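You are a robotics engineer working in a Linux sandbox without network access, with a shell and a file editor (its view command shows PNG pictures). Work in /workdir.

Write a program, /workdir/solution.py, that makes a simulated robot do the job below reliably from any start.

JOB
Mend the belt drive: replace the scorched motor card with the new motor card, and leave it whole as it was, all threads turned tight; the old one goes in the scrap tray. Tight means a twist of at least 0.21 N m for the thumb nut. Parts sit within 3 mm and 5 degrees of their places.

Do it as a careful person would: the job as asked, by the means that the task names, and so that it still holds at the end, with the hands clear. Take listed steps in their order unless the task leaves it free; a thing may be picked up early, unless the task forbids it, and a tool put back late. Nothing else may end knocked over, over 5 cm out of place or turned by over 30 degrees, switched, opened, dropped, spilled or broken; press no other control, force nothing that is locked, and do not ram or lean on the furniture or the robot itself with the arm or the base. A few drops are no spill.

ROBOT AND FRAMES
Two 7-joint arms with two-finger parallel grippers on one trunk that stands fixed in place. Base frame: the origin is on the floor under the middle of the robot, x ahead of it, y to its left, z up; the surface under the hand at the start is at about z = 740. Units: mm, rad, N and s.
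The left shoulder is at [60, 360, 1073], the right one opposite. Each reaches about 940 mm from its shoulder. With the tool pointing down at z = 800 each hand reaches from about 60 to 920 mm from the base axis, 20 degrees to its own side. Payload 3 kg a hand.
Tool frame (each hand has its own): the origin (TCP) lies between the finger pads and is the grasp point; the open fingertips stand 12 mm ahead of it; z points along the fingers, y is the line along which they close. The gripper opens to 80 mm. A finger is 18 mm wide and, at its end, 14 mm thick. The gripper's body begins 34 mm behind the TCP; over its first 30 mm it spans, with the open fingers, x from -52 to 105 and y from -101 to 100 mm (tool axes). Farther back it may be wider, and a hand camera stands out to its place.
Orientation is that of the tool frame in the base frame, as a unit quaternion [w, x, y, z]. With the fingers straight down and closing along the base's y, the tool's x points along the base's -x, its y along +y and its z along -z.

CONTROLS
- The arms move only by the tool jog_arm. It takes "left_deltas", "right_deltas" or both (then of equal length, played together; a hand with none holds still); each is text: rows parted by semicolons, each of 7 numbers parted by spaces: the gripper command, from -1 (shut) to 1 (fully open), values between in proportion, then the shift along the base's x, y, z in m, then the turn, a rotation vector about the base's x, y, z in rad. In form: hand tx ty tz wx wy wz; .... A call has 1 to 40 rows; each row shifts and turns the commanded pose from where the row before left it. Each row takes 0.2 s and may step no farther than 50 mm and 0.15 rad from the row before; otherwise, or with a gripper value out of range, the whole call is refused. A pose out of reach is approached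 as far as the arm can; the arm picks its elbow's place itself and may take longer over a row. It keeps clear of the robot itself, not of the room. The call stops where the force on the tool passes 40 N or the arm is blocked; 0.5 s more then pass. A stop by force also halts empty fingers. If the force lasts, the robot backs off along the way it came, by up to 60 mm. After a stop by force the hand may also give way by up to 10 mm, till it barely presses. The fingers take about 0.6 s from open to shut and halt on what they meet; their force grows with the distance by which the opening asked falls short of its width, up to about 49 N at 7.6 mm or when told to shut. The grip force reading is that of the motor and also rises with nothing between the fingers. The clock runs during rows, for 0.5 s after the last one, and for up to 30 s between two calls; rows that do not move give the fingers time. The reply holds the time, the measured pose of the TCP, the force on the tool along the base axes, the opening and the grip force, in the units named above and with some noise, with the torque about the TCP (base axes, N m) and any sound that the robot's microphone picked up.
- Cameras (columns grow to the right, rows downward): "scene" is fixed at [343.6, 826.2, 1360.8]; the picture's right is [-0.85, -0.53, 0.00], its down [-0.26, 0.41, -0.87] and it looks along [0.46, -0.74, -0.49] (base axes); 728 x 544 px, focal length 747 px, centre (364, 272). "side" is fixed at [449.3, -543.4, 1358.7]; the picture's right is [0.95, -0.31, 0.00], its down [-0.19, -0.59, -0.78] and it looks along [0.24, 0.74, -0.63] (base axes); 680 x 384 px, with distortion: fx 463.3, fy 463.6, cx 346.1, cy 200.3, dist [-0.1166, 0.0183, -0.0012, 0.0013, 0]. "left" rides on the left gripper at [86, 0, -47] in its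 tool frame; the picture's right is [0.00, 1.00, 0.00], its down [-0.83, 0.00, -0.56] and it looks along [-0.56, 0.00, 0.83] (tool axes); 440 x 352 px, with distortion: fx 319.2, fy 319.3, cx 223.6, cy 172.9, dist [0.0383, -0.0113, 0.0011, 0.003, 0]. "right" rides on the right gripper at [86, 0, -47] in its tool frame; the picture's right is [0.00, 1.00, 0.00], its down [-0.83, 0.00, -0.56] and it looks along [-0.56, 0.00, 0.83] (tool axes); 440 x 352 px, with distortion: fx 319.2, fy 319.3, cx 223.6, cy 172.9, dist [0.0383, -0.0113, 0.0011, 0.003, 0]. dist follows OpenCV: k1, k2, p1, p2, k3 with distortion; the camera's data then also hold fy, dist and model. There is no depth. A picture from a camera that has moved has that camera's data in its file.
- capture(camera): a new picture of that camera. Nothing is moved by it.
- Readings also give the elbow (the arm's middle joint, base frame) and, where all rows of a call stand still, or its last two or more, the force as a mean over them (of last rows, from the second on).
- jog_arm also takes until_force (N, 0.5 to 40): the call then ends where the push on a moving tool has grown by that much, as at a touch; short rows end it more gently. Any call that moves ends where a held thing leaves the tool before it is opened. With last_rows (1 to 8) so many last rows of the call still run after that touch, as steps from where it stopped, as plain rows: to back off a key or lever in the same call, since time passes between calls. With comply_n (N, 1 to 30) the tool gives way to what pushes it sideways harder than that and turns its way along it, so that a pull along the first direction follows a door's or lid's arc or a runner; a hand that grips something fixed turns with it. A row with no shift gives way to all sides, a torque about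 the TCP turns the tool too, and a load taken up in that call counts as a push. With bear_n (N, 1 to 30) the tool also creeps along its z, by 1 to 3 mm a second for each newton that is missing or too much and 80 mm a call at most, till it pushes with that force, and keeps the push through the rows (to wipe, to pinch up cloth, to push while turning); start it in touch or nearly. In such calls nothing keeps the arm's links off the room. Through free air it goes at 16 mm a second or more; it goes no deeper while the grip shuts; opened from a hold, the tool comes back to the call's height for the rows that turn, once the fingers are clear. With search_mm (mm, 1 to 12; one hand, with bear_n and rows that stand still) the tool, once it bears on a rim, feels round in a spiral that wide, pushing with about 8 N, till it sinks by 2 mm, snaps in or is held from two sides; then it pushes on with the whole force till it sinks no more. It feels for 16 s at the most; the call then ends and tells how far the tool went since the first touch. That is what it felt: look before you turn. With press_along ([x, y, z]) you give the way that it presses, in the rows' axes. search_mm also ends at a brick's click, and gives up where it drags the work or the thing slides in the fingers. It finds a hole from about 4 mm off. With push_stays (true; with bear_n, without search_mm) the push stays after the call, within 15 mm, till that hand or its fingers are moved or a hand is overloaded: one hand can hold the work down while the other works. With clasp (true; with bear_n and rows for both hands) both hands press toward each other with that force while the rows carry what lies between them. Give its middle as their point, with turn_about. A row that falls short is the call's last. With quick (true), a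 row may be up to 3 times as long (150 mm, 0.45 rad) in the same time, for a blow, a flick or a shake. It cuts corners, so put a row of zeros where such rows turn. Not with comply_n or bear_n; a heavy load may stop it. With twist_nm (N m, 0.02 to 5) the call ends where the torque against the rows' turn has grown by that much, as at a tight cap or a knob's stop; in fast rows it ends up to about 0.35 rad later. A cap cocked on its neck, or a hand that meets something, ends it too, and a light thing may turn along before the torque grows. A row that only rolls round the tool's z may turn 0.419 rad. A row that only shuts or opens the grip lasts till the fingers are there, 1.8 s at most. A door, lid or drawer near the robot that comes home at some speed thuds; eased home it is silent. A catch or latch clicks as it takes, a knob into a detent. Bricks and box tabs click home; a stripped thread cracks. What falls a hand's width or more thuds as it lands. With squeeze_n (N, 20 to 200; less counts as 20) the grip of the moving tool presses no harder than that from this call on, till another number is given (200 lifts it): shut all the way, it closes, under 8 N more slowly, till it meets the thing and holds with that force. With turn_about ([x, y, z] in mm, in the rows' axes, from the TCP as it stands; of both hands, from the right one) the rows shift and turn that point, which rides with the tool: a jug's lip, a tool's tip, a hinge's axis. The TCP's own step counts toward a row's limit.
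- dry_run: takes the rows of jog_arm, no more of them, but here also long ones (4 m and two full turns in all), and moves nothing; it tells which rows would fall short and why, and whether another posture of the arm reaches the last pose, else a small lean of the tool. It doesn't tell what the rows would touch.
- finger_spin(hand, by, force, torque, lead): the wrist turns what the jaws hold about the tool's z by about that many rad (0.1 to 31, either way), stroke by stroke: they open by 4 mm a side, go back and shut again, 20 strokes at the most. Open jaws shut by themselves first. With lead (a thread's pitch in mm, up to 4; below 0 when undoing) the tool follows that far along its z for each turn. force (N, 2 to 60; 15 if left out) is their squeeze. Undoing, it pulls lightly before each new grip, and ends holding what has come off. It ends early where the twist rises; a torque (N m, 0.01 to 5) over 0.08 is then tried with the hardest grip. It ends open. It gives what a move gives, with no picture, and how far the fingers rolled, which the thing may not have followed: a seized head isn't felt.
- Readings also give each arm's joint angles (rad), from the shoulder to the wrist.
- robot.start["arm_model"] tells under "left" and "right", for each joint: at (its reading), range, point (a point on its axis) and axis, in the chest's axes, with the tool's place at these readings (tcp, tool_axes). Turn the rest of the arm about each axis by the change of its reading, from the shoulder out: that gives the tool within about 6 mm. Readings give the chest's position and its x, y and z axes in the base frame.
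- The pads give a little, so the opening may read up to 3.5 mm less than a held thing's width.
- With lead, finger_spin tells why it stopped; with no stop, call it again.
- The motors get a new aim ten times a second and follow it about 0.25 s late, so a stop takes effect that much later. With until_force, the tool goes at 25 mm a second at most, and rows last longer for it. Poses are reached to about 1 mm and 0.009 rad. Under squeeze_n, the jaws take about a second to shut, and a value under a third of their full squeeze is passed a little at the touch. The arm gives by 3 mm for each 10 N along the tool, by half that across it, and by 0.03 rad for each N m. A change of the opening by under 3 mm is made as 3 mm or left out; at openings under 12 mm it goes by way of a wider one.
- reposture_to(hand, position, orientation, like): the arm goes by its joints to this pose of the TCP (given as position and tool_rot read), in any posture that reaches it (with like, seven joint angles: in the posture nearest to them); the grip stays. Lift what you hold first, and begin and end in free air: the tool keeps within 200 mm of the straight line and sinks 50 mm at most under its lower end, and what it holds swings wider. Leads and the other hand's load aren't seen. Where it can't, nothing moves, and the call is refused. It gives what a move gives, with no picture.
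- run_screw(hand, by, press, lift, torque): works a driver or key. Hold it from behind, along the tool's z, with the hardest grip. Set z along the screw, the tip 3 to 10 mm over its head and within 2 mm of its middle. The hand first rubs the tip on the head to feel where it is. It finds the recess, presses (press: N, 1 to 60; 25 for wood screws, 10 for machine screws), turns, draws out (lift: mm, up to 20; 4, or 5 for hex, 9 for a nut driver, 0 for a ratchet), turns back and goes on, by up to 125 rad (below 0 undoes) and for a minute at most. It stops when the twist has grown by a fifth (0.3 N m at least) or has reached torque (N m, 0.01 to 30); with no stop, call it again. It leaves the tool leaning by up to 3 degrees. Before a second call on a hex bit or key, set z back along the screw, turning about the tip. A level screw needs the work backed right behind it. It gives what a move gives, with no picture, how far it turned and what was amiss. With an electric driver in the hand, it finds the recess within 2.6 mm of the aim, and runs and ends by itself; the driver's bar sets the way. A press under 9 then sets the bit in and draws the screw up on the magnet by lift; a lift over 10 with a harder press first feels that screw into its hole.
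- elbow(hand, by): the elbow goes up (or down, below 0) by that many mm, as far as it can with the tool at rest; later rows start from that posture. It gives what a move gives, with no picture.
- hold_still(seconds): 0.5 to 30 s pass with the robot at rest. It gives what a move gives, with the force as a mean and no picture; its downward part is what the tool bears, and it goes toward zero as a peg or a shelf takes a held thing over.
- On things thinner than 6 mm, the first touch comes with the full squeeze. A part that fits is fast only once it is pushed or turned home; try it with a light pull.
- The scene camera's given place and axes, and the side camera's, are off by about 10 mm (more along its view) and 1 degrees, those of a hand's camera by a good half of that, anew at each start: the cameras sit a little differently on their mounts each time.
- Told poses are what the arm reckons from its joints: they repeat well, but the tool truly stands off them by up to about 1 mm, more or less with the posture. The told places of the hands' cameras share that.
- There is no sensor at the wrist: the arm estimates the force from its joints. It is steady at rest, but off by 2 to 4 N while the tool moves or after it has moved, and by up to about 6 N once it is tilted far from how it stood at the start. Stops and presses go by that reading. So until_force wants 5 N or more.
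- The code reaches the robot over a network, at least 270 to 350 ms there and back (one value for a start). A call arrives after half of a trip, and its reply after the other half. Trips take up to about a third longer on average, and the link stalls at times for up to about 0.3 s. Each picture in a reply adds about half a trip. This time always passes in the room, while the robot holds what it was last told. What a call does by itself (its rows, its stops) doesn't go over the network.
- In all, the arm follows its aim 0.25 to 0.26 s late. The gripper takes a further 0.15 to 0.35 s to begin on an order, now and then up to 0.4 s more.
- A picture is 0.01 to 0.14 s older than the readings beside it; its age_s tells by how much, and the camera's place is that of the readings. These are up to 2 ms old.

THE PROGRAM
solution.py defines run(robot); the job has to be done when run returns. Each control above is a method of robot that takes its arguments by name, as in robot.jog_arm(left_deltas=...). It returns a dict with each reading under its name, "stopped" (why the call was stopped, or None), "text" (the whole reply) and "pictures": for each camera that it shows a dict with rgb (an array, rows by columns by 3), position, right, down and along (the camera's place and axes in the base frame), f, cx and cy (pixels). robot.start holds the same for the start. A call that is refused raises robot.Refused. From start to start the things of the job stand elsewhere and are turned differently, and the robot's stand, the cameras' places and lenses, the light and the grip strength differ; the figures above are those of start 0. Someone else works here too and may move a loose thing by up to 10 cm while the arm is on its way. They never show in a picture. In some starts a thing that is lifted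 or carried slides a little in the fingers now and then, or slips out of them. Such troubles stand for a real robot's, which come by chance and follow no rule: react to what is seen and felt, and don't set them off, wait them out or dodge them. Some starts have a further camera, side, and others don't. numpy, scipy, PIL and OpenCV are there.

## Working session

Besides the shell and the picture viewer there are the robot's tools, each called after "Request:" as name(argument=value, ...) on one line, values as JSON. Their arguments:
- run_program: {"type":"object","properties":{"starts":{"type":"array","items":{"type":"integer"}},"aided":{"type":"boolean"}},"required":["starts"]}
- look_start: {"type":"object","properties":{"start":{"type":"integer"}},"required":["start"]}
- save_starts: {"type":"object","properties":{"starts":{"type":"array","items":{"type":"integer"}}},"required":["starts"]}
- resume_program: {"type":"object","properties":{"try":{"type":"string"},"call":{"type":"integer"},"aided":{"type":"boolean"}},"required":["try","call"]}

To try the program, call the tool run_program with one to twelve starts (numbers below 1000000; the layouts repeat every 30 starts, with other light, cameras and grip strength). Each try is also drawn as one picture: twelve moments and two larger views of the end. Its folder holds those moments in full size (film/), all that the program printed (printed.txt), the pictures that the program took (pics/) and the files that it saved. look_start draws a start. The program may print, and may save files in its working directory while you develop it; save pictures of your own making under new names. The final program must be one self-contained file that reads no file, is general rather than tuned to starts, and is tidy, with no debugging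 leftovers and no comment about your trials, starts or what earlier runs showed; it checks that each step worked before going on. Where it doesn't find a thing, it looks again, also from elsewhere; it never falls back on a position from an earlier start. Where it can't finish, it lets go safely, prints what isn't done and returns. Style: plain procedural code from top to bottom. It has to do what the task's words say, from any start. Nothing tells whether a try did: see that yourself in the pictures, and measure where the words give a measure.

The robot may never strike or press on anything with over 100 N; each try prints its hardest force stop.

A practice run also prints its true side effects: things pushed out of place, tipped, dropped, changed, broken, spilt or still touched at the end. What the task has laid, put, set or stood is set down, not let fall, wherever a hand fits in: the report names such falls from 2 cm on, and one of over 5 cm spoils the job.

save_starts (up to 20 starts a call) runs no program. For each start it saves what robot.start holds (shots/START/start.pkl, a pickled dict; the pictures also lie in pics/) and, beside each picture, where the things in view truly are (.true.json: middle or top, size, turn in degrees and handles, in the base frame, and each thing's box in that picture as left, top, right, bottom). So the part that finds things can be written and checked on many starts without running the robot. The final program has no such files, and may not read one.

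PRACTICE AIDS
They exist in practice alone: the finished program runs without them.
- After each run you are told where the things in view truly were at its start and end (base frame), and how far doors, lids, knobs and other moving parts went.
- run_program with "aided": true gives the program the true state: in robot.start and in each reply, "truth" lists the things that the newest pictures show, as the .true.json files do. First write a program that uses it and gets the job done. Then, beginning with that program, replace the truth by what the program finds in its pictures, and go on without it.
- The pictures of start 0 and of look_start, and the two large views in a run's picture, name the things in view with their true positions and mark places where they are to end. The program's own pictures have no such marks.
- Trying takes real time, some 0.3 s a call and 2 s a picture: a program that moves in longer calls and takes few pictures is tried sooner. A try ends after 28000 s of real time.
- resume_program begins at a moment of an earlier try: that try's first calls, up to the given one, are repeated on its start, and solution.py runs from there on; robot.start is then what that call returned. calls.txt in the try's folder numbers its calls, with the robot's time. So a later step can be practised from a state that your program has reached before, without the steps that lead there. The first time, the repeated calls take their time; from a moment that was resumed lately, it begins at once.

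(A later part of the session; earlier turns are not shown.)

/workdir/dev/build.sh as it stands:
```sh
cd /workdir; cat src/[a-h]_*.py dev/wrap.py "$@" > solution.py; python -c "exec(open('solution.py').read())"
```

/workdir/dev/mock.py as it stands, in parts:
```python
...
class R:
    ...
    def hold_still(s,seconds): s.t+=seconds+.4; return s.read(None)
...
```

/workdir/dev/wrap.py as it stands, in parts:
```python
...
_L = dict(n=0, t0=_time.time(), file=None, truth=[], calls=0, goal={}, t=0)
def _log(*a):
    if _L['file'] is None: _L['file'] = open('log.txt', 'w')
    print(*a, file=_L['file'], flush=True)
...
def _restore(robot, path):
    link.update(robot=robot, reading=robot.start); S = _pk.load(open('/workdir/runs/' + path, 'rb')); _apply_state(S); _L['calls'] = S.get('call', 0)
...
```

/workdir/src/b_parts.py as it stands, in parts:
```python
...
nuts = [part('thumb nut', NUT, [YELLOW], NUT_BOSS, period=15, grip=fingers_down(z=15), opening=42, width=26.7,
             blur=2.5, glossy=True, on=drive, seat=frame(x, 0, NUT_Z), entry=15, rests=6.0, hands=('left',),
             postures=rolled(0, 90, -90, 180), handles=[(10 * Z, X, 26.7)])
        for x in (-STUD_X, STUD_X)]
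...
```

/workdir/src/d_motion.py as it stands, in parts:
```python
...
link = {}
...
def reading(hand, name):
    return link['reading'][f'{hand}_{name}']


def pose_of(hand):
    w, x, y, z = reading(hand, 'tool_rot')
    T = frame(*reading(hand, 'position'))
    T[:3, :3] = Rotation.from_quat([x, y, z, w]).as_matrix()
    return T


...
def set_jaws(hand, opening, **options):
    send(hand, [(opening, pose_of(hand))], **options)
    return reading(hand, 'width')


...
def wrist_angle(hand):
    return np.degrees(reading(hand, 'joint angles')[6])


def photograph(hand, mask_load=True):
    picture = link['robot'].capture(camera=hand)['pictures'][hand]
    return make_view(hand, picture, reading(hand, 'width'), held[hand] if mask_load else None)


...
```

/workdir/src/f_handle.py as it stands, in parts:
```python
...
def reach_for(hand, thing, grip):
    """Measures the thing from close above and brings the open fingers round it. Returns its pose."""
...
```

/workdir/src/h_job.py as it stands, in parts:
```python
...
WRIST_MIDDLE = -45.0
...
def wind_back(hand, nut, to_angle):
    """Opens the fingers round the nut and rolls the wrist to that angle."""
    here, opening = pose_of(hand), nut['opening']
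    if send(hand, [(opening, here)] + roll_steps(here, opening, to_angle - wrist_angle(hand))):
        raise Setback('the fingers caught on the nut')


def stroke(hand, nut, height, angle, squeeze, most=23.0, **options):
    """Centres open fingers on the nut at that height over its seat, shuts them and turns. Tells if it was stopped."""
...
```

```bash
cd /workdir && for s in 55 43 47 36 48; do echo "== $s"; sed -n '/STEP 18/,/!!!!/p' runs/022_start$s/log.txt | grep "stroke\|set_jaws<tw\|TRUE drive\|wind_back<tw" | tail -n +8 | cut -c1-175 | sed 's/<tighten_nut//; s/<refit_nut//; s/ j[-0-9]* [-0-9]* [-0-9]*//' | head -14; done
```

```text
== 55
#389 989/1452 l stroke [622.3, -35.4, 885.9] y-248 l0 e -1.5 0.7 -1.3|0.2 0.0 -0.6 F -2 -1 3 Tz 0.09 w 26.9 21.3 -193 
#391 998/1477 l stroke [622.8, -36.8, 886.5] y-249 l0 e -0.5 -0.4 0.0|-0.3 0.0 -0.5 F -2 -1 1 Tz 0.04 w 26.9 16.6 -194 
#393 1009/1499 l stroke [621.7, -38.7, 886.3] y-249 l0 e -2.1 -2.5 0.6|0.0 0.3 -0.9 F -2 -4 3 Tz 0.03 w 27.4 18.9 -194 
#394 1012/1506 l wind_back<twist_tight [623.5, -36.2, 885.8] y-70 l0 e 1.8 2.5 -0.5|-0.1 -0.2 0.7 F 0 -0 2 Tz 0.03 w 42.2 0.0 -29 
#395 1020/1527 l stroke<twist_tight [623.9, -35.5, 885.1] y-129 l0 e 0.4 0.7 -0.7|0.2 -0.2 0.3 F 3 -1 3 Tz 0.31 w 27.4 43.2 -83 
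#397 1028/1545 l stroke [620.4, -39.7, 886.4] y-241 l0 e -3.2 -3.4 0.8|0.2 0.0 -0.5 F -6 -9 1 Tz 0.2 w 27.4 18.9 -186 
#398 1032/1551 l wind_back<twist_tight [623.9, -35.9, 885.9] y-70 l0 e 3.5 3.8 -0.5|-0.3 0.1 0.0 F -2 0 1 Tz 0.08 w 42.2 0.2 -29 
#399 1036/1562 l stroke<twist_tight [621.0, -36.9, 883.8] y-104 l0 e -2.9 -1.0 -1.2|0.0 0.0 26.0 F -1 -2 0 Tz -0.18 w 27.2 42.7 -60 ['stopped in row 16 (
#400 1038/1568 l stroke<twist_tight [621.4, -36.6, 883.8] y-111 l0 e 0.4 0.3 0.0|0.1 -0.1 0.5 F -2 1 3 Tz -0.25 w 26.9 43.1 -66 
#401 1040/1572 l set_jaws<twist_tight [621.4, -36.6, 883.8] y-111 l0 e 0.0 0.0 0.0|0.0 0.0 -0.1 F -1 -0 1 Tz -0.12 w 41.8 0.0 -66 
#402 1047/1590 l stroke<twist_tight [622.7, -39.1, 885.0] y-171 l0 e -0.7 -2.5 0.0|-0.0 0.1 -0.1 F 0 -7 3 Tz 0.07 w 26.9 42.9 -121 
#404 1056/1607 l stroke [619.6, -41.3, 886.2] y-244 l1 e -3.4 -4.2 0.7|-0.3 0.4 -0.5 F -7 -9 5 Tz 0.15 w 27.5 20.2 -188 
#405 1059/1613 l wind_back<twist_tight [623.4, -37.1, 885.0] y-70 l1 e 3.8 4.2 -1.2|-0.3 0.2 0.6 F -1 0 -2 Tz 0.12 w 42.4 0.1 -29 
#406 1065/1626 l stroke<twist_tight [622.2, -37.1, 884.7] y-130 l0 e -1.2 0.0 -0.3|0.0 -0.1 0.2 F -3 -1 2 Tz 0.33 w 27.4 42.8 -83 
== 43
#402 996/1413 l stroke [622.5, -38.5, 886.3] y-251 l0 e 0.0 -0.1 -0.7|-0.3 -0.2 0.2 F 1 -2 -1 Tz 0.16 w 27.4 21.1 -194 
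#404 1006/1436 l stroke [622.5, -38.1, 886.9] y-251 l0 e -0.4 -0.4 -0.3|0.1 0.1 -0.1 F 0 -0 1 Tz -0.15 w 27.4 19.2 -194 
#406 1016/1453 l stroke [621.1, -40.3, 886.3] y-251 l0 e -1.1 -2.0 0.6|-0.2 0.1 -0.6 F -1 -5 0 Tz 0.42 w 27.7 20.3 -194 
#407 1019/1459 l wind_back<twist_tight [622.8, -38.3, 885.7] y-72 l1 e 1.7 2.0 -0.6|-0.6 -0.0 0.4 F 2 -2 -1 Tz -0.02 w 41.4 0.1 -30 
#408 1025/1473 l stroke<twist_tight [622.6, -37.6, 885.0] y-131 l0 e -0.2 0.7 -0.7|0.2 -0.3 0.3 F 1 -1 -1 Tz 0.4 w 27.4 34.8 -83 
#410 1035/1495 l stroke [620.5, -40.8, 885.5] y-243 l0 e -2.4 -3.0 0.5|-0.0 0.2 -1.0 F -1 -6 0 Tz 0.14 w 27.0 18.5 -186 
#411 1038/1500 l wind_back<twist_tight [622.7, -38.3, 884.8] y-71 l0 e 2.2 2.5 -0.7|-0.2 0.1 0.8 F 1 -1 1 Tz 0.19 w 42.1 0.0 -28 
#412 1044/1516 l stroke<twist_tight [622.6, -37.9, 884.3] y-130 l0 e -0.1 0.4 -0.5|0.0 0.0 0.5 F 2 -3 0 Tz 0.44 w 27.0 35.2 -83 
#414 1053/1534 l stroke [621.7, -42.0, 885.7] y-190 l0 e -1.4 -4.5 0.7|-0.0 -0.3 52.3 F 1 -1 -1 Tz 0.15 w 27.0 17.8 -137 ['stopped in row 14 (le
#415 1055/1539 l wind_back<twist_tight [622.0, -41.4, 886.5] y-68 l0 e 0.3 0.6 0.8|-0.1 -0.0 0.3 F 1 -2 -0 Tz 0.07 w 41.8 0.1 -25 
#416 1062/1556 l stroke<twist_tight [621.9, -38.3, 884.0] y-128 l0 e -0.1 -0.2 -1.0|0.2 -0.2 -0.1 F -1 -2 -1 Tz 0.12 w 26.6 35.4 -80 
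#418 1069/1568 l stroke [623.2, -41.0, 886.3] y-30 l0 e 0.9 -2.9 1.8|0.1 -0.2 -148.8 F 1 -0 -1 Tz 0.08 w 0.0 27.0 9 ['stopped in row 6 (left han
== 47
#407 1004/1521 l stroke [671.1, -60.2, 887.2] y-249 l0 e 0.5 0.9 -0.2|0.3 -0.2 -0.9 F 2 4 1 Tz -0.22 w 26.8 18.5 -194 
#409 1013/1545 l stroke [671.4, -60.9, 886.5] y-249 l0 e 0.4 0.4 0.2|0.3 -0.1 -1.0 F 3 3 2 Tz -0.21 w 27.0 17.5 -194 
#411 1022/1566 l stroke [670.5, -61.7, 886.6] y-249 l0 e -0.4 0.0 0.6|-0.1 0.1 -0.3 F 0 -2 0 Tz -0.24 w 27.5 18.8 -194 
#412 1026/1571 l wind_back<twist_tight [670.9, -61.8, 885.8] y-69 l0 e 0.4 -0.1 -0.8|-0.1 0.2 0.7 F 1 1 2 Tz -0.18 w 42.2 0.0 -25 
#413 1032/1590 l stroke<twist_tight [669.9, -61.4, 885.8] y-129 l0 e -1.0 0.4 0.0|0.2 0.2 -0.3 F -3 3 1 Tz 0.1 w 27.5 41.2 -81 
#415 1040/1606 l stroke [669.9, -62.9, 886.1] y-242 l0 e -0.8 -2.0 1.1|0.0 0.3 -0.4 F -1 -2 4 Tz 0.08 w 27.5 19.2 -189 
#416 1044/1611 l wind_back<twist_tight [670.8, -61.6, 885.3] y-68 l0 e 0.9 1.3 -0.8|-0.0 0.2 0.5 F 2 1 0 Tz -0.24 w 42.2 0.1 -25 
#417 1049/1623 l stroke<twist_tight [669.9, -61.5, 884.7] y-128 l0 e -0.9 0.1 -0.6|-0.2 0.2 0.3 F -3 0 2 Tz 0.13 w 27.2 40.7 -80 
#419 1058/1641 l stroke [668.6, -64.2, 886.0] y-243 l0 e -1.7 -2.9 0.3|0.1 0.1 -0.6 F -1 -2 3 Tz 0.18 w 27.2 19.5 -189 
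#420 1062/1647 l wind_back<twist_tight [671.1, -61.6, 885.1] y-69 l0 e 2.5 2.6 -0.9|-0.1 0.1 0.3 F 0 2 1 Tz -0.25 w 42.2 0.0 -26 
#421 1064/1652 l stroke<twist_tight [668.2, -63.5, 884.7] y-71 l0 e -2.9 -1.9 -0.4|0.2 -0.1 57.9 F 0 2 2 Tz -0.34 w 27.2 40.7 -28 ['stopped in row 4 (lef
#422 1066/1658 l stroke<twist_tight [668.2, -63.6, 884.8] y-77 l0 e 0.0 -0.1 0.1|-0.2 -0.0 0.8 F 1 1 0 Tz -0.17 w 27.2 41.2 -34 
#423 1067/1661 l set_jaws<twist_tight [668.2, -63.6, 884.8] y-77 l0 e 0.0 0.0 0.0|0.0 0.0 -0.2 F 1 1 0 Tz -0.31 w 42.2 0.1 -34 
#424 1070/1667 l stroke<twist_tight [668.8, -61.7, 884.0] y-87 l0 e -2.0 -0.6 -0.8|0.3 -0.0 50.6 F 0 2 2 Tz -0.44 w 26.8 41.1 -43 ['stopped in row 7 (lef
== 36
#464 1096/1687 l stroke [631.4, -15.6, 886.2] y-249 l0 e -2.3 1.1 -1.0|0.1 -0.1 -0.9 F -8 3 -1 Tz -0.06 w 27.0 19.5 -194 
#466 1105/1713 l stroke [632.4, -17.4, 886.7] y-249 l0 e -1.1 -0.5 0.3|0.1 0.1 -0.9 F -3 -1 -0 Tz 0.06 w 27.7 19.1 -194 
#468 1115/1731 l stroke [632.0, -17.7, 886.8] y-249 l0 e -1.1 -1.4 0.7|0.1 0.3 -0.2 F -4 -3 0 Tz 0.23 w 27.4 20.0 -194 
#469 1119/1737 l wind_back<twist_tight [633.0, -16.9, 886.3] y-69 l1 e 1.0 0.8 -0.5|0.0 0.3 0.5 F 2 -1 0 Tz 0.03 w 42.2 0.0 -29 
#470 1125/1749 l stroke<twist_tight [633.2, -16.4, 884.5] y-129 l0 e 0.2 0.5 -0.5|-0.0 0.1 0.6 F -0 0 -1 Tz 0.37 w 26.6 38.7 -83 
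#472 1133/1768 l stroke [631.0, -19.5, 886.1] y-241 l0 e -2.7 -2.6 0.8|-0.1 0.3 -0.6 F -3 -6 1 Tz 0.04 w 27.4 20.2 -186 
#473 1136/1774 l wind_back<twist_tight [633.8, -16.3, 884.6] y-68 l1 e 2.8 3.2 -1.5|-0.0 0.3 0.9 F 2 0 -1 Tz 0.11 w 42.6 0.1 -28 
#474 1142/1790 l stroke<twist_tight [633.7, -16.4, 884.4] y-129 l0 e -0.1 -0.1 -0.2|-0.2 0.2 -0.4 F 3 -2 -1 Tz 0.22 w 26.6 38.9 -84 
#476 1151/1812 l stroke [628.3, -29.4, 890.1] y-240 l1 e -5.6 -13.0 5.3|-0.7 0.1 -0.8 F -5 -24 6 Tz 0.15 w 23.9 18.7 -185 
#477 1155/1823 l wind_back<twist_tight [628.9, -14.9, 884.9] y-69 l2 e 0.6 14.5 -5.2|-0.9 0.8 0.5 F -12 6 2 Tz -0.36 w 42.9 5.8 -30 
#478 1157/1829 l stroke<twist_tight [634.6, -17.8, 887.9] y-69 l0 e 1.1 -1.0 3.0|-0.3 -0.2 59.9 F 1 -0 -0 Tz 0.03 w 0.0 30.3 -29 ['stopped in row 2 (left
== 48
#570 1626/2408 l stroke [630.5, -36.4, 885.9] y-242 l0 e -0.7 0.6 -1.3|0.2 0.1 -0.7 F -4 1 0 Tz 0.06 w 26.9 21.7 -194 
#572 1636/2435 l stroke [631.3, -37.6, 886.8] y-242 l0 e 0.1 -0.4 0.2|-0.2 -0.0 -0.4 F -1 -1 -1 Tz -0.21 w 27.2 19.3 -193 
#574 1646/2454 l stroke [631.3, -38.2, 886.4] y-243 l0 e 0.4 -1.2 0.7|0.0 0.0 -0.9 F -1 -1 1 Tz -0.09 w 27.5 17.9 -194 
#575 1649/2458 l wind_back<twist_tight [631.2, -37.6, 886.0] y-63 l1 e -0.1 0.6 -0.4|-0.3 -0.5 0.8 F -0 -0 -1 Tz 0.06 w 42.2 0.1 -29 
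#576 1653/2469 l stroke<twist_tight [630.8, -37.5, 884.1] y-80 l0 e -0.4 0.1 -0.9|0.3 -0.1 43.2 F -2 -0 1 Tz -0.05 w 26.9 43.0 -44 ['stopped in row 9 (lef
#577 1655/2475 l stroke<twist_tight [630.8, -37.4, 884.2] y-87 l0 e 0.0 0.1 0.1|0.0 -0.0 0.3 F 1 -0 1 Tz 0.43 w 27.2 42.9 -50 
#578 1656/2478 l set_jaws<twist_tight [630.7, -37.4, 884.2] y-87 l0 e -0.1 0.0 0.0|0.1 0.1 -0.2 F 0 -0 1 Tz 0.07 w 42.2 0.1 -50 
     TRUE drive chassis [631.0, 40.0, 810.0] -90.0 0 [740.0, 881.0]
     TRUE drive chassis [631.0, 40.0, 810.0] -90.0 0 [740.0, 881.0]
#621 1732/2583 l stroke [631.7, 116.3, 891.4] y-217 l0 e 0.5 -1.5 -0.4|0.1 0.2 0.0 F 2 -5 -1 Tz 0.04 w 26.9 43.3 -184 
#623 1742/2599 l stroke [631.0, 117.0, 890.5] y-226 l0 e -0.8 0.5 -1.2|-0.2 -0.1 -0.4 F -3 -2 -0 Tz 0.08 w 27.5 16.7 -193 
#625 1751/2615 l stroke [630.9, 117.0, 889.7] y-227 l0 e -0.6 0.4 -0.5|0.1 0.2 -0.8 F -4 -2 0 Tz 0.09 w 27.5 16.4 -193 
#627 1760/2631 l stroke [630.9, 117.0, 888.8] y-228 l0 e -0.7 0.4 -0.7|0.2 -0.2 -0.8 F -3 -1 0 Tz -0.06 w 27.5 16.4 -194 
#629 1769/2650 l stroke [631.0, 116.6, 886.9] y-228 l0 e -0.6 0.1 -1.8|-0.0 -0.1 -0.9 F -3 2 0 Tz 0.08 w 27.5 16.8 -194 
```

```bash
cd /workdir && grep -il crack runs/022*/log.txt; grep "STEP 4\|STEP 18" runs/022_start{43,49,48}/log.txt; for s in 55 56 57 58 43 44 47 49 36 48; do grep -m3 "stroke<undo" runs/022_start$s/log.txt | tail -1 | grep -o " w [0-9.]* [0-9.]*"; done | tr '\n' ' '
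cat > dev/e11.py <<'E'
def _run(robot):
    _restore(robot, '022_start43/state04.pkl')
    nut = nuts[0]; hand, grip, _ = nut['parking']
    reach_for(hand, nut, grip)
    def yaw():
        photograph(hand)
        n = [t for t in _L['truth'] if 'nut' in t['name']]; p = pose_of(hand)[:3, 3]
        n = min(n, key=lambda t: np.linalg.norm(np.array(t['centre']) - p)) if n else {}
        d = [t for t in _L['truth'] if 'chassis' in t['name']]
        return n.get('yaw'), n.get('centre'), d and d[0]['yaw']
    def tz(k=1):
        out = []
        for _ in range(k):
            link['reading'] = link['robot'].hold_still(seconds=0.5); out.append(reading(hand, 'torque')[2])
        return out
    _log('XX start', yaw(), tz(5))
    wind_back(hand, nut, WRIST_MIDDLE - 40)
    for a in (4, 4, 8, 8, 16, 40):
        stroke(hand, nut, 0, a, 200, most=2); _log('XX undo', a, 'j %.1f' % wrist_angle(hand), reading(hand, 'torque')[2], tz(1), yaw())
    set_jaws(hand, 42); _log('XX open', reading(hand, 'torque')[2], tz(2))
    for a in (30, 20, 10, 8, 8, 8, 8, 8, 15, 15):
        stroke(hand, nut, 0, -a, 200, most=3); _log('XX do', a, 'j %.1f' % wrist_angle(hand), reading(hand, 'torque')[2], tz(1), yaw())
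    _log('XX loaded', tz(4)); set_jaws(hand, 42); _log('XX open', reading(hand, 'torque')[2], tz(4), yaw())
    for k in range(3):
        wind_back(hand, nut, WRIST_MIDDLE + 40)
        s = stroke(hand, nut, 0, -75, 200, most=6); a = [reading(hand, 'torque')[2]] + tz(1); set_jaws(hand, 42); b = [reading(hand, 'torque')[2]] + tz(1)
        _log('XX slip', a, b, yaw())
    wind_back(hand, nut, WRIST_MIDDLE - 100); stroke(hand, nut, 0, 200, 200); _log('XX loose', yaw())
    for k in range(4):
        wind_back(hand, nut, WRIST_MIDDLE + 40)
        s = stroke(hand, nut, 0, -75, 200, most=6); a = [reading(hand, 'torque')[2]] + tz(1); set_jaws(hand, 42); b = [reading(hand, 'torque')[2]] + tz(1)
        _log('XX run', a, b, yaw())
    wind_back(hand, nut, WRIST_MIDDLE - 100); stroke(hand, nut, 0, 120, 200); _log('XX loose', yaw()); wind_back(hand, nut, WRIST_MIDDLE)
    r = link['robot'].finger_spin(hand=hand, by=5, force=20, torque=0.28, lead=1.0); _log('XX spin', r['text'][-300:], yaw())
E
sh dev/build.sh dev/e11.py
```

```text
runs/022_start43/log.txt:==== STEP 4 park thumb nut t=105 call=44
runs/022_start43/log.txt:==== STEP 18 refit_nut thumb nut t=882 call=363
runs/022_start49/log.txt:==== STEP 4 park thumb nut t=97 call=44
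runs/022_start49/log.txt:==== STEP 18 refit_nut thumb nut t=849 call=359
runs/022_start48/log.txt:==== STEP 4 park thumb nut t=105 call=44
runs/022_start48/log.txt:==== STEP 18 refit_nut thumb nut t=1515 call=531
 w 27.2 43.3  w 26.7 39.9  w 26.9 47.1  w 26.7 37.3  w 27.4 35.3  w 27.2 36.7  w 27.0 41.1  w 27.3 42.4  w 26.6 38.8  w 27.2 42.4 
```

Request:
resume_program(try="022_start43", call=44, aided=true)

```text
start 43: the program ran to its end; ended at 329 s after 124 calls; force stops 0; side effects: none; picture: runs/023_start43/film.png
truly, at the start (base frame, mm): drive chassis middle [769.0, 107.0, 810.0], turned -112.0 degrees; drive cover middle [769.0, 107.0, 842.0], turned -112.0 degrees; motor card middle [774.0, 396.0, 781.0], turned -82.0 degrees; thumb nut middle [798.0, 179.0, 878.0], turned -112.0 degrees; thumb nut middle [740.0, 36.0, 878.0], turned -112.0 degrees; scrap top [756.0, -166.0, 744.0], turned -83.0 degrees; scrap tray middle [756.0, -166.0, 752.0], turned -83.0 degrees; card holder middle [774.0, 396.0, 752.0], turned -82.0 degrees
truly, at the end (base frame, mm): drive chassis middle [624.0, 39.0, 810.0], turned -90.0 degrees; drive cover middle [624.0, 39.0, 842.0], turned -90.0 degrees; motor card middle [774.0, 396.0, 781.0], turned -82.0 degrees; thumb nut middle [623.0, 116.0, 878.0], turned -120.0 degrees; thumb nut middle [624.0, -38.0, 878.0], turned -90.0 degrees; scrap top [756.0, -166.0, 744.0], turned -83.0 degrees; scrap tray middle [756.0, -166.0, 752.0], turned -83.0 degrees; card holder middle [774.0, 396.0, 752.0], turned -82.0 degrees; loupe middle [610.0, -680.0, 767.0], turned -90.0 degrees; leaflet middle [1061.0, 34.0, 873.0], turned -88.0 degrees; swab tube middle [618.0, -750.0, 782.0], turned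 -90.0 degrees
sim 328 real 631 calls 168 pics 29
```

```bash
cd /workdir && grep -A3 "XX" runs/023_start43/log.txt | grep -v "^#\|^--" | cut -c1-200; grep -c crack runs/023_start43/log.txt
```

```text
XX start (-90.0, [624.0, 116.0, 878.0], -90.0) [-0.02, -0.03, -0.01, -0.03, -0.01]
XX undo 4 j -79.3 0.16 [0.18] (-86.0, [624.0, 116.0, 878.0], -90.0)
XX undo 4 j -75.6 0.1 [0.11] (-82.0, [624.0, 116.0, 878.0], -90.0)
XX undo 8 j -68.1 0.12 [0.1] (-74.0, [624.0, 116.0, 879.0], -90.0)
XX undo 8 j -60.5 0.22 [0.25] (-66.0, [624.0, 116.0, 879.0], -90.0)
XX undo 16 j -45.7 0.15 [0.15] (-50.0, [624.0, 116.0, 879.0], -90.0)
XX undo 40 j -9.6 0.14 [0.16] (-10.0, [624.0, 116.0, 879.0], -90.0)
XX open 0.11 [0.12, 0.14]
XX do 30 j -37.3 -0.03 [-0.01] (-40.0, [624.0, 116.0, 879.0], -90.0)
XX do 20 j -55.6 0.09 [0.11] (-60.0, [624.0, 116.0, 879.0], -90.0)
XX do 10 j -64.9 0.1 [0.12] (-70.0, [624.0, 116.0, 879.0], -90.0)
XX do 8 j -72.4 0.13 [0.12] (-78.0, [624.0, 116.0, 879.0], -90.0)
XX do 8 j -79.6 0.07 [0.1] (-86.0, [624.0, 116.0, 878.0], -90.0)
XX do 8 j -86.7 0.19 [0.13] (-94.0, [624.0, 116.0, 878.0], -90.0)
XX do 8 j -94.2 0.13 [0.05] (-102.0, [624.0, 116.0, 878.0], -90.0)
XX do 8 j -101.4 0.29 [0.13] (-110.0, [624.0, 116.0, 878.0], -90.0)
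XX do 15 j -114.9 0.5 [0.29] (-124.0, [624.0, 116.0, 878.0], -90.0)
XX do 15 j -128.8 0.17 [-0.02] (-125.0, [624.0, 116.0, 878.0], -90.0)
XX loaded [-0.09, -0.03, -0.06, -0.05]
XX open 0.02 [0.01, 0.0, 0.02, 0.01] (-125.0, [624.0, 116.0, 878.0], -90.0)
XX slip [0.1, -0.14] [0.02, 0.0] (-131.0, [624.0, 116.0, 878.0], -90.0)
XX slip [0.25, 0.07] [0.1, 0.12] (-132.0, [624.0, 116.0, 878.0], -90.0)
XX slip [0.25, 0.14] [0.06, 0.05] (-132.0, [624.0, 116.0, 878.0], -90.0)
XX loose (69.0, [624.0, 116.0, 879.0], -90.0)
XX run [0.02, 0.03] [0.04, 0.03] (-6.0, [623.0, 116.0, 879.0], -90.0)
XX run [0.03, 0.03] [0.04, 0.05] (-82.0, [623.0, 116.0, 878.0], -90.0)
XX run [0.13, -0.1] [0.04, 0.06] (-131.0, [623.0, 116.0, 878.0], -90.0)
XX run [0.2, -0.05] [0.03, 0.02] (-131.0, [623.0, 116.0, 878.0], -90.0)
XX loose (-11.0, [623.0, 116.0, 879.0], -90.0)
XX spin _joint angles: [-0.195, -0.571, -0.216, 2.538, -0.126, 1.169, -0.328]
right_elbow: [-44.9, -357.0, 1382.1]
chest position: [0.1, -0.0, 1073.1]
chest axes: [[1.0, 0.0, 0.0], [0.0, 1.0, 0.0], [0.0, 0.0, 1.0]]
0
```

```bash
cd /workdir && cat > dev/e11.py <<'E'
def _run(robot):
    _restore(robot, '022_start43/state04.pkl')
    for nut in nuts:
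      hand, grip, _ = nut['parking']
      reach_for(hand, nut, grip)
      def yaw():
        photograph(hand)
        n = [t for t in _L['truth'] if 'nut' in t['name']]; p = pose_of(hand)[:3, 3]
        n = min(n, key=lambda t: np.linalg.norm(np.array(t['centre']) - p)) if n else {}
        d = [t for t in _L['truth'] if 'chassis' in t['name']]
        return n.get('yaw'), n.get('centre'), d and d[0]['yaw']
      def spin(**k):
        t = _L['t']; r = link['reading'] = link['robot'].finger_spin(hand=hand, lead=1.0, **k)
        ex = [l for l in r['text'].split('\n') if not l.startswith(('left_', 'right_', 'time_s', 'chest'))]
        _log('XX spin', k, '%.0fs' % (_L['t'] - t), ex, {a: b for a, b in r.items() if a not in ('text', 'truth', 'pictures') and not a.startswith(('left_', 'right_', 'chest', 'time'))}, r['left_position'], 'j%.0f' % wrist_angle(hand), yaw())
      for loose, torque, force in ((280, 0.33, 20), (100, 0.33, 20), (200, 0.3, 60), (150, 0.6, 20)):
        wind_back(hand, nut, WRIST_MIDDLE - 140); stroke(hand, nut, 0, loose, 200); wind_back(hand, nut, WRIST_MIDDLE); _log('XX loose', yaw())
        for k in range(3): spin(by=8, force=force, torque=torque)
E
sh dev/build.sh dev/e11.py
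```

```text
(no output)
```

Request:
resume_program(try="022_start43", call=44, aided=true)

```text
start 43: the program ran to its end; ended at 976 s after 91 calls; force stops 0; side effects: none; picture: runs/024_start43/film.png
truly, at the start (base frame, mm): drive chassis middle [769.0, 107.0, 810.0], turned -112.0 degrees; drive cover middle [769.0, 107.0, 842.0], turned -112.0 degrees; motor card middle [774.0, 396.0, 781.0], turned -82.0 degrees; thumb nut middle [798.0, 179.0, 878.0], turned -112.0 degrees; thumb nut middle [740.0, 36.0, 878.0], turned -112.0 degrees; scrap top [756.0, -166.0, 744.0], turned -83.0 degrees; scrap tray middle [756.0, -166.0, 752.0], turned -83.0 degrees; card holder middle [774.0, 396.0, 752.0], turned -82.0 degrees
truly, at the end (base frame, mm): drive chassis middle [622.0, 43.0, 810.0], turned -93.0 degrees; drive cover middle [622.0, 43.0, 842.0], turned -93.0 degrees; motor card middle [774.0, 396.0, 781.0], turned -82.0 degrees; thumb nut middle [626.0, 120.0, 878.0], turned -134.0 degrees; thumb nut middle [618.0, -33.0, 878.0], turned -135.0 degrees; scrap top [756.0, -166.0, 744.0], turned -83.0 degrees; scrap tray middle [756.0, -166.0, 752.0], turned -83.0 degrees; loupe middle [610.0, -680.0, 767.0], turned -90.0 degrees; leaflet middle [1061.0, 34.0, 873.0], turned -88.0 degrees; swab tube middle [618.0, -750.0, 782.0], turned -90.0 degrees
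sim 976 real 1716 calls 135 pics 34
```

```bash
cd /workdir && grep "XX" runs/024_start43/log.txt | sed "s/'by': 8, //; s/the twist at the wrist/TW/g" | cut -c1-420; grep -c crack runs/024_start43/log.txt
```

```text
XX loose (-169.0, [624.0, 116.0, 879.0], -90.0)
XX spin {'force': 20, 'torque': 0.33} 37s ['fingers rolled: 5.166', 'strokes: 5', 'stopped: TW rose to the torque asked for'] {'stopped': 'TW rose to the torque asked for', 'fingers rolled': 5.166, 'strokes': 5} [624.1, 116.2, 883.6] j-111 (-128.0, [624.0, 116.0, 878.0], -90.0)
XX spin {'force': 20, 'torque': 0.33} 28s ['fingers rolled: 2.164', 'strokes: 4', 'stopped: TW rose to the torque asked for'] {'stopped': 'TW rose to the torque asked for', 'fingers rolled': 2.164, 'strokes': 4} [623.8, 117.1, 884.6] j-58 (-128.0, [624.0, 116.0, 878.0], -90.0)
XX spin {'force': 20, 'torque': 0.33} 47s ['fingers rolled: 7.994', 'strokes: 6'] {'stopped': None, 'fingers rolled': 7.994, 'strokes': 6} [622.7, 118.1, 888.4] j19 (-131.0, [624.0, 118.0, 878.0], -90.0)
XX loose (-35.0, [624.0, 118.0, 879.0], -90.0)
XX spin {'force': 20, 'torque': 0.33} 35s ['fingers rolled: 7.994', 'strokes: 4'] {'stopped': None, 'fingers rolled': 7.994, 'strokes': 4} [622.8, 119.0, 886.9] j-137 (-125.0, [623.0, 119.0, 878.0], -90.0)
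XX spin {'force': 20, 'torque': 0.33} 47s ['fingers rolled: 7.994', 'strokes: 4'] {'stopped': None, 'fingers rolled': 7.994, 'strokes': 4} [622.9, 120.6, 889.5] j-62 (-128.0, [623.0, 120.0, 878.0], -90.0)
XX spin {'force': 20, 'torque': 0.33} 36s ['fingers rolled: 7.994', 'strokes: 4'] {'stopped': None, 'fingers rolled': 7.994, 'strokes': 4} [622.1, 120.3, 890.9] j-151 (-129.0, [623.0, 120.0, 878.0], -90.0)
XX loose (50.0, [624.0, 121.0, 879.0], -91.0)
XX spin {'force': 60, 'torque': 0.3} 28s ['fingers rolled: 3.037', 'strokes: 4', 'stopped: TW rose to the torque asked for'] {'stopped': 'TW rose to the torque asked for', 'fingers rolled': 3.037, 'strokes': 4} [622.8, 121.7, 885.4] j-50 (-126.0, [623.0, 121.0, 878.0], -90.0)
XX spin {'force': 60, 'torque': 0.3} 14s ['fingers rolled: 0.017', 'strokes: 2', 'stopped: TW rose to the torque asked for'] {'stopped': 'TW rose to the torque asked for', 'fingers rolled': 0.017, 'strokes': 2} [622.9, 121.9, 885.5] j-54 (-131.0, [623.0, 121.0, 878.0], -90.0)
XX spin {'force': 60, 'torque': 0.3} 13s ['fingers rolled: 0.017', 'strokes: 2', 'stopped: TW rose to the torque asked for'] {'stopped': 'TW rose to the torque asked for', 'fingers rolled': 0.017, 'strokes': 2} [622.6, 121.5, 885.5] j-55 (-131.0, [623.0, 121.0, 878.0], -90.0)
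XX loose (9.0, [624.0, 122.0, 879.0], -91.0)
XX spin {'force': 20, 'torque': 0.6} 40s ['fingers rolled: 6.423', 'strokes: 5', 'stopped: it turns too hard, or the strokes slip, at about 0.43 N m'] {'stopped': 'it turns too hard, or the strokes slip, at about 0.43 N m', 'fingers rolled': 6.423, 'strokes': 5} [623.9, 122.8, 887.1] j-63 (-130.0, [624.0, 122.0, 878.0], -91.0)
XX spin {'force': 20, 'torque': 0.6} 33s ['fingers rolled: 7.994', 'strokes: 4'] {'stopped': None, 'fingers rolled': 7.994, 'strokes': 4} [623.5, 123.3, 890.1] j-153 (-131.0, [624.0, 123.0, 878.0], -91.0)
XX spin {'force': 20, 'torque': 0.6} 42s ['fingers rolled: 7.994', 'strokes: 4'] {'stopped': None, 'fingers rolled': 7.994, 'strokes': 4} [623.5, 123.8, 892.9] j-78 (-132.0, [624.0, 124.0, 878.0], -91.0)
XX loose (-173.0, [621.0, -30.0, 879.0], -91.0)
XX spin {'force': 20, 'torque': 0.33} 50s ['fingers rolled: 6.894', 'strokes: 6', 'stopped: TW rose to the torque asked for'] {'stopped': 'TW rose to the torque asked for', 'fingers rolled': 6.894, 'strokes': 6} [621.6, -30.0, 884.6] j-68 (-130.0, [621.0, -30.0, 878.0], -91.0)
XX spin {'force': 20, 'torque': 0.33} 14s ['fingers rolled: 0.209', 'strokes: 2', 'stopped: TW rose to the torque asked for'] {'stopped': 'TW rose to the torque asked for', 'fingers rolled': 0.209, 'strokes': 2} [621.4, -30.0, 884.7] j-79 (-130.0, [621.0, -30.0, 878.0], -91.0)
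XX spin {'force': 20, 'torque': 0.33} 28s ['fingers rolled: 2.356', 'strokes: 4', 'stopped: TW rose to the torque asked for'] {'stopped': 'TW rose to the torque asked for', 'fingers rolled': 2.356, 'strokes': 4} [620.7, -29.8, 885.2] j-43 (-132.0, [621.0, -31.0, 878.0], -91.0)
XX loose (-53.0, [621.0, -31.0, 879.0], -91.0)
XX spin {'force': 20, 'torque': 0.33} 44s ['fingers rolled: 7.994', 'strokes: 6'] {'stopped': None, 'fingers rolled': 7.994, 'strokes': 6} [619.9, -31.5, 887.8] j-84 (-128.0, [621.0, -31.0, 878.0], -91.0)
XX spin {'force': 20, 'torque': 0.33} 29s ['fingers rolled: 2.391', 'strokes: 4', 'stopped: TW rose to the torque asked for'] {'stopped': 'TW rose to the torque asked for', 'fingers rolled': 2.391, 'strokes': 4} [620.9, -30.8, 888.9] j-44 (-129.0, [621.0, -31.0, 878.0], -91.0)
XX spin {'force': 20, 'torque': 0.33} 42s ['fingers rolled: 6.301', 'strokes: 5', 'stopped: TW rose to the torque asked for'] {'stopped': 'TW rose to the torque asked for', 'fingers rolled': 6.301, 'strokes': 5} [619.7, -32.3, 890.6] j-44 (-130.0, [620.0, -31.0, 878.0], -92.0)
XX loose (71.0, [620.0, -32.0, 879.0], -92.0)
XX spin {'force': 60, 'torque': 0.3} 28s ['fingers rolled: 3.037', 'strokes: 4', 'stopped: TW rose to the torque asked for'] {'stopped': 'TW rose to the torque asked for', 'fingers rolled': 3.037, 'strokes': 4} [620.3, -31.4, 884.5] j-63 (-123.0, [620.0, -32.0, 878.0], -92.0)
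XX spin {'force': 60, 'torque': 0.3} 14s ['fingers rolled: 0.017', 'strokes: 2', 'stopped: TW rose to the torque asked for'] {'stopped': 'TW rose to the torque asked for', 'fingers rolled': 0.017, 'strokes': 2} [620.3, -31.4, 884.3] j-66 (-127.0, [620.0, -32.0, 878.0], -92.0)
XX spin {'force': 60, 'torque': 0.3} 13s ['fingers rolled: 0.017', 'strokes: 2', 'stopped: TW rose to the torque asked for'] {'stopped': 'TW rose to the torque asked for', 'fingers rolled': 0.017, 'strokes': 2} [620.2, -31.7, 884.3] j-67 (-128.0, [620.0, -32.0, 878.0], -92.0)
XX loose (23.0, [620.0, -32.0, 879.0], -92.0)
XX spin {'force': 20, 'torque': 0.6} 42s ['fingers rolled: 7.295', 'strokes: 5', 'stopped: it turns too hard, or the strokes slip, at about 0.45 N m'] {'stopped': 'it turns too hard, or the strokes slip, at about 0.45 N m', 'fingers rolled': 7.295, 'strokes': 5} [620.5, -31.4, 885.7] j-108 (-133.0, [620.0, -32.0, 878.0], -92.0)
XX spin {'force': 20, 'torque': 0.6} 42s ['fingers rolled: 7.994', 'strokes: 5'] {'stopped': None, 'fingers rolled': 7.994, 'strokes': 5} [618.9, -32.8, 889.9] j-32 (-134.0, [619.0, -33.0, 878.0], -93.0)
XX spin {'force': 20, 'torque': 0.6} 32s ['fingers rolled: 7.994', 'strokes: 4'] {'stopped': None, 'fingers rolled': 7.994, 'strokes': 4} [619.2, -33.0, 892.6] j-122 (-135.0, [618.0, -33.0, 878.0], -93.0)
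0
```

```bash
cd /workdir && f() { sed -n "$2" runs/$1/log.txt | grep -v "^#.* go<\|PIC" | cut -c1-${3:-170}; }; echo "== 49"; f 022_start49 '/lost the nut/,/not come away/p' | head -20; echo "== 56"; f 022_start56 '/slipped/,/cannot be taken/p' | head -12;  echo "== 58"; f 022_start58 '/slipped/,/cannot be taken/p' | head -16; grep -h "stopped in" runs/022_start58/log.txt | grep -v FORCE | cut -c1-260; echo "== 57"; grep "calibrate \|!!!! .*calib" runs/022_start57/log.txt | head; f 022_start57 '/STEP 4/,/flat on/p' | tail -22
```

```text
== 49
!!!! Setback: the fingers lost the nut.
#410 1016/1498 l set_jaws<recover [620.8, -57.0, 893.4] y-245 l2 e 1.4 -1.4 0.6|-0.2 -0.4 0.1 F 5 -5 -4 Tz 0.02 w 14.8 0.1 j-0 48 46 -188 
#411 1019/1502 l feel<recover [620.4, -50.2, 934.2] y-245 l1 e -0.4 6.8 -0.8|0.8 0.6 0.4 F 1 0 -2 Tz -0.01 w 15.1 0.0 j-2 45 48 -189 
#412 1020/1504 l recover [620.9, -50.0, 934.0] y-184 l1 e 0.5 0.2 -0.2|-0.0 0.0 0.3 F -0 -0 -2 Tz 0.04 w 15.1 0.1 j5 40 38 -133 
   recognise drive True (613.4 32.3 740.0|-95.1 0.0 0.0) edge 0.34 like 0.68 share 1.00
     TRUE drive chassis [613.0, 35.0, 810.0] -99.0 0 [740.0, 881.0]
   recognise drive True (612.3 35.8 740.0|-100.6 0.0 0.0) edge 0.93 like 0.75 share 1.00
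     TRUE drive chassis [613.0, 35.0, 810.0] -99.0 0 [740.0, 881.0]
   locate thumb nut 3 4 0.60 (599.3 -40.8 869.5|11.3 -0.0 -0.5)
     TRUE thumb nut [631.0, 324.0, 748.0] 44.0 0 [740.0, 757.0]
     TRUE thumb nut [600.0, -41.0, 878.0] -96.0 0 [870.0, 887.0]
   locate thumb nut 3 8 0.64 (604.8 -45.6 871.2|144.5 26.6 2.6)
     TRUE thumb nut [631.0, 324.0, 748.0] 44.0 0 [740.0, 757.0]
     TRUE thumb nut [600.0, -41.0, 878.0] -96.0 0 [870.0, 887.0]
   rescue thumb nut ('left', 'pinch', '(601.4 -42.6 885.2|143.3 0.0 -177.7)', 26.7, 'target', '(596.0 -180.0 740.0|135.0 0.0 0.0)', 'tool', '(593.7 -180.4 754.6|15.0 -26.
#426 1069/1569 l feel<sink<descend [601.6, -42.7, 885.2] y-37 l2 e 0.4 0.4 -0.0|-0.0 0.0 -0.0 F 0 -1 -0 Tz 0.16 w 39.1 0.1 j23 35 16 5 
   close-up thumb nut 0.76 1.00
#427 1071/1572 l set_jaws<grasp<rescue [602.1, -42.3, 885.2] y-37 l2 e 0.5 0.4 0.0|-0.1 -0.1 0.0 F 3 -1 -0 Tz 0.11 w 27.5 42.0 j23 35 16 5 
   took thumb nut (604.8 -45.6 871.2|-99.1 -15.0 22.4) [0.37 0.   0.   0.   0.14 0.  ]
#428 1073/1576 l feel<lift<rescue [598.7, -41.7, 886.8] y-37 l2 e -3.4 0.6 -58.4|0.7 0.4 -0.3 F 0 -7 -9 Tz -0.05 w 27.3 41.9 j23 35 16 5 ['stopped in row 6 (left hand): F
== 56
!!!! Setback: the thumb nut slipped out of the fingers.
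#107 330/539 l set_jaws<recover [741.4, 335.4, 934.8] y38 l0 e 0.0 -0.4 0.0|0.0 0.0 0.0 F 1 1 1 Tz 0.13 w 9.9 0.1 j22 34 -23 31 
   locate thumb nut 3 4 0.85 (729.7 284.4 740.0|-2.5 0.0 0.0)
     TRUE thumb nut [693.0, 552.0, 748.0] -55.0 0 [740.0, 757.0]
     TRUE thumb nut [730.0, 284.0, 748.0] 91.0 0 [740.0, 757.0]
   rescue thumb nut None
   drag thumb nut None
!!!! Setback: the thumb nut cannot be taken where it lies.
== 58
!!!! Setback: the thumb nut slipped out of the fingers.
#68 188/310 l set_jaws<recover [636.5, 251.8, 935.5] y62 l0 e 0.1 0.3 -0.1|-0.1 0.1 -0.0 F -2 2 -0 Tz -0.02 w 9.9 0.1 j32 17 -22 66 
   locate thumb nut 3 4 0.86 (662.3 210.9 757.0|-2.0 0.0 180.0)
     TRUE thumb nut [662.0, 211.0, 748.0] 94.0 180 [740.0, 757.0]
     TRUE thumb nut [631.0, 2.0, 878.0] -90.0 0 [870.0, 887.0]
   rescue thumb nut None
   drag thumb nut ('left', '(657.9 215.6 771.6|90.0 23.0 180.0)', array([-65.  , 112.58,   0.  ]))
#77 214/335 l feel<drag<make_ready [658.2, 215.8, 771.9] y-90 l23 e -0.3 0.4 5.0|-0.0 0.0 0.0 F -2 2 0 Tz -0.04 w 0.0 29.2 j7 39 4 -115 ['stopped in row 13 (left hand): F
#78 219/341 l drag<make_ready<park [593.4, 326.7, 755.0] y-90 l23 e 0.2 -1.7 -16.9|0.1 0.2 -0.1 F 1 -6 8 Tz 0.05 w 0.0 29.3 j-5 34 6 -130 
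   locate thumb nut 3 4 0.81 (662.2 211.0 757.0|0.0 0.0 180.0)
     TRUE thumb nut [662.0, 211.0, 748.0] 93.0 180 [740.0, 757.0]
     TRUE thumb nut [631.0, 2.0, 878.0] -90.0 0 [870.0, 887.0]
   rescue thumb nut None
   drag thumb nut ('left', '(666.9 215.6 771.6|90.0 23.0 180.0)', array([-65.  , 112.58,   0.  ]))
#89 252/373 l feel<drag<make_ready [666.9, 215.1, 772.0] y-90 l23 e 0.2 -0.3 4.9|-0.0 -0.0 -0.0 F -2 0 1 Tz 0.01 w 0.0 29.3 j-1 41 12 -107 ['stopped in row 14 (left hand)
#90 258/377 l drag<make_ready<park [602.0, 327.3, 755.1] y-90 l23 e 0.1 -0.4 -16.9|-0.7 -0.2 0.4 F 2 -4 8 Tz -0.17 w 0.0 29.3 j-15 35 15 -123 
#67 186/309 l go<travel<lower [636.4, 251.5, 935.6] y62 l0 e -7.6 -192.5 0.6|-0.4 0.1 62.0 F -1 1 -0 Tz 0.01 w 0.0 29.6 j32 17 -22 66 ['heard: thud', 'stopped in row 6 (left hand): the held thing left the tool; the commanded pose is now the measured one']
#182 581/739 l drag<make_ready<park [604.8, 307.0, 755.1] y-90 l23 e 12.8 -21.0 -16.7|0.1 -0.3 -0.1 F -0 1 3 Tz 0.0 w 0.0 2.8 j-10 35 13 -123 ['stopped in row 21 (left hand): the force on the tool passed its limit at 40 N (the readings are from after the stop)
#274 896/1112 l drag<make_ready<park [612.9, 309.2, 755.2] y-90 l23 e 11.0 -20.5 -16.9|-0.4 -0.2 0.2 F -2 1 2 Tz 0.13 w 0.0 0.1 j-12 36 14 -122 ['stopped in row 21 (left hand): the force on the tool passed its limit at 40 N (the readings are from after the sto
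== 57
!!!! Setback: the left camera could not be calibrated.
!!!! Setback: the left camera could not be calibrated.
   calibrate (3.8 -1.6 -24.0|-0.1 -0.2 -0.1) (711.5 151.6 740.0|-81.3 0.0 0.0) 0.96
   calibrate (-2.0 4.3 -3.9|-0.2 -0.2 -0.2) (626.3 60.7 740.0|-89.7 0.0 0.0) 0.94
#100 237/300 l wind_back<undo_nut<park [625.6, 137.9, 884.8] y-208 l0 e 0.4 -0.2 -1.1|-0.5 -0.1 -0.9 F 0 1 0 Tz 0.02 w 42.0 0.1 j-4 27 26 -175 
#101 241/313 l stroke<undo_nut<park [625.0, 137.5, 887.7] y91 l0 e -0.6 -0.4 1.9|0.2 -0.2 0.5 F -5 -2 5 Tz 0.02 w 27.3 47.2 j44 26 -23 103 
#102 246/319 l wind_back<undo_nut<park [626.1, 137.9, 886.6] y-206 l0 e 1.1 0.4 -1.1|0.1 -0.1 -0.4 F 0 1 0 Tz 0.08 w 42.3 0.1 j-5 27 27 -173 
#103 250/332 l stroke<undo_nut<park [625.0, 137.9, 886.7] y92 l0 e -1.1 0.0 0.1|-0.0 0.3 0.7 F -6 0 1 Tz 0.08 w 26.9 47.1 j43 26 -22 105 
#104 254/339 l wind_back<undo_nut<park [625.9, 138.2, 885.6] y-207 l0 e 0.9 0.3 -1.1|0.1 -0.1 -1.0 F -2 1 -1 Tz 0.0 w 42.0 0.0 j-6 28 29 -173 
#105 259/349 l stroke<undo_nut<park [625.1, 138.1, 888.7] y92 l0 e -0.8 -0.1 1.2|0.4 0.1 0.9 F -5 1 1 Tz 0.04 w 26.9 47.6 j42 25 -21 105 
#106 263/354 l wind_back<undo_nut<park [625.2, 138.1, 887.8] y-208 l0 e 0.1 0.0 -0.9|0.0 -0.2 -0.6 F -2 1 -2 Tz 0.16 w 42.0 0.1 j-6 27 29 -173 
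#107 267/363 l stroke<undo_nut<park [624.9, 139.0, 888.3] y91 l0 e -0.3 0.9 0.5|-0.0 0.2 0.6 F -1 3 -0 Tz -0.03 w 26.6 47.3 j41 25 -20 104 
#108 271/367 l wind_back<undo_nut<park [625.7, 138.1, 887.6] y-207 l0 e 0.8 -0.9 -0.7|0.3 -0.5 -0.5 F -2 -0 0 Tz 0.08 w 41.6 0.1 j-7 27 29 -173 
#109 275/378 l stroke<undo_nut<park [625.1, 137.3, 890.4] y91 l0 e -0.6 -0.8 1.3|-0.1 0.4 0.7 F -5 -2 2 Tz -0.03 w 26.6 46.9 j41 25 -20 104 
#110 280/384 l wind_back<undo_nut<park [625.5, 138.5, 889.2] y-208 l1 e 0.4 1.2 -1.2|0.2 0.3 -0.6 F -1 -1 -1 Tz -0.05 w 41.6 0.1 j-7 28 30 -174 
#111 284/394 l stroke<undo_nut<park [625.2, 137.9, 890.2] y91 l0 e -0.3 -0.6 1.0|-0.0 0.2 0.5 F -6 2 2 Tz 0.1 w 26.6 46.5 j41 25 -20 104 
#112 289/400 l wind_back<undo_nut<park [625.4, 138.0, 889.6] y-208 l0 e 0.2 0.1 -0.6|0.0 -0.2 -0.6 F -1 -0 -1 Tz -0.06 w 41.6 0.1 j-8 27 30 -173 
#113 293/411 l stroke<undo_nut<park [625.5, 138.1, 890.8] y91 l0 e 0.1 0.1 0.0|-0.0 0.2 0.6 F -1 1 -0 Tz 0.14 w 26.6 47.2 j40 25 -19 104 
#114 295/415 l feel<undo_nut<park [626.0, 137.8, 902.9] y90 l0 e 0.5 -0.3 0.1|-0.0 -0.0 -0.3 F -2 -1 -0 Tz 0.13 w 26.6 46.9 j40 24 -20 105 
   grasp thumb nut [ 0.05 -0.04 -5.45  0.   -0.04 -0.  ] ['0.14', '0.54', '0.30', '0.28'] (619.9 492.5 925.9|45.3 -0.4 -0.0)
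     TRUE thumb nut [620.0, 493.0, 929.0] 88.0 0 [920.0, 937.0]
     TRUE thumb nut [625.0, -15.0, 878.0] -90.0 0 [870.0, 887.0]
#118 306/436 l feel<sink<lower [619.6, 491.9, 754.8] y45 l0 e -0.2 0.1 7.2|0.1 0.0 -0.0 F -1 1 -0 Tz 0.12 w 26.6 46.9 j5 38 -16 15 ['stopped in row 17 (left hand): FORCE,
#119 307/439 l feel<sink<lower [619.5, 491.9, 754.8] y45 l0 e -0.1 0.0 7.2|-0.0 0.0 0.0 F -1 1 -1 Tz 0.12 w 26.6 47.4 j5 38 -16 15 ['stopped in row 6 (left hand): FORCE, 
#120 309/441 l set_jaws<let_go<put [619.5, 491.9, 754.8] y45 l0 e 0.0 0.0 0.0|0.0 0.0 0.0 F -1 1 -1 Tz 0.12 w 41.6 0.1 j5 38 -16 15 
!!!! Setback: the thumb nut did not come down flat on the bench.
```

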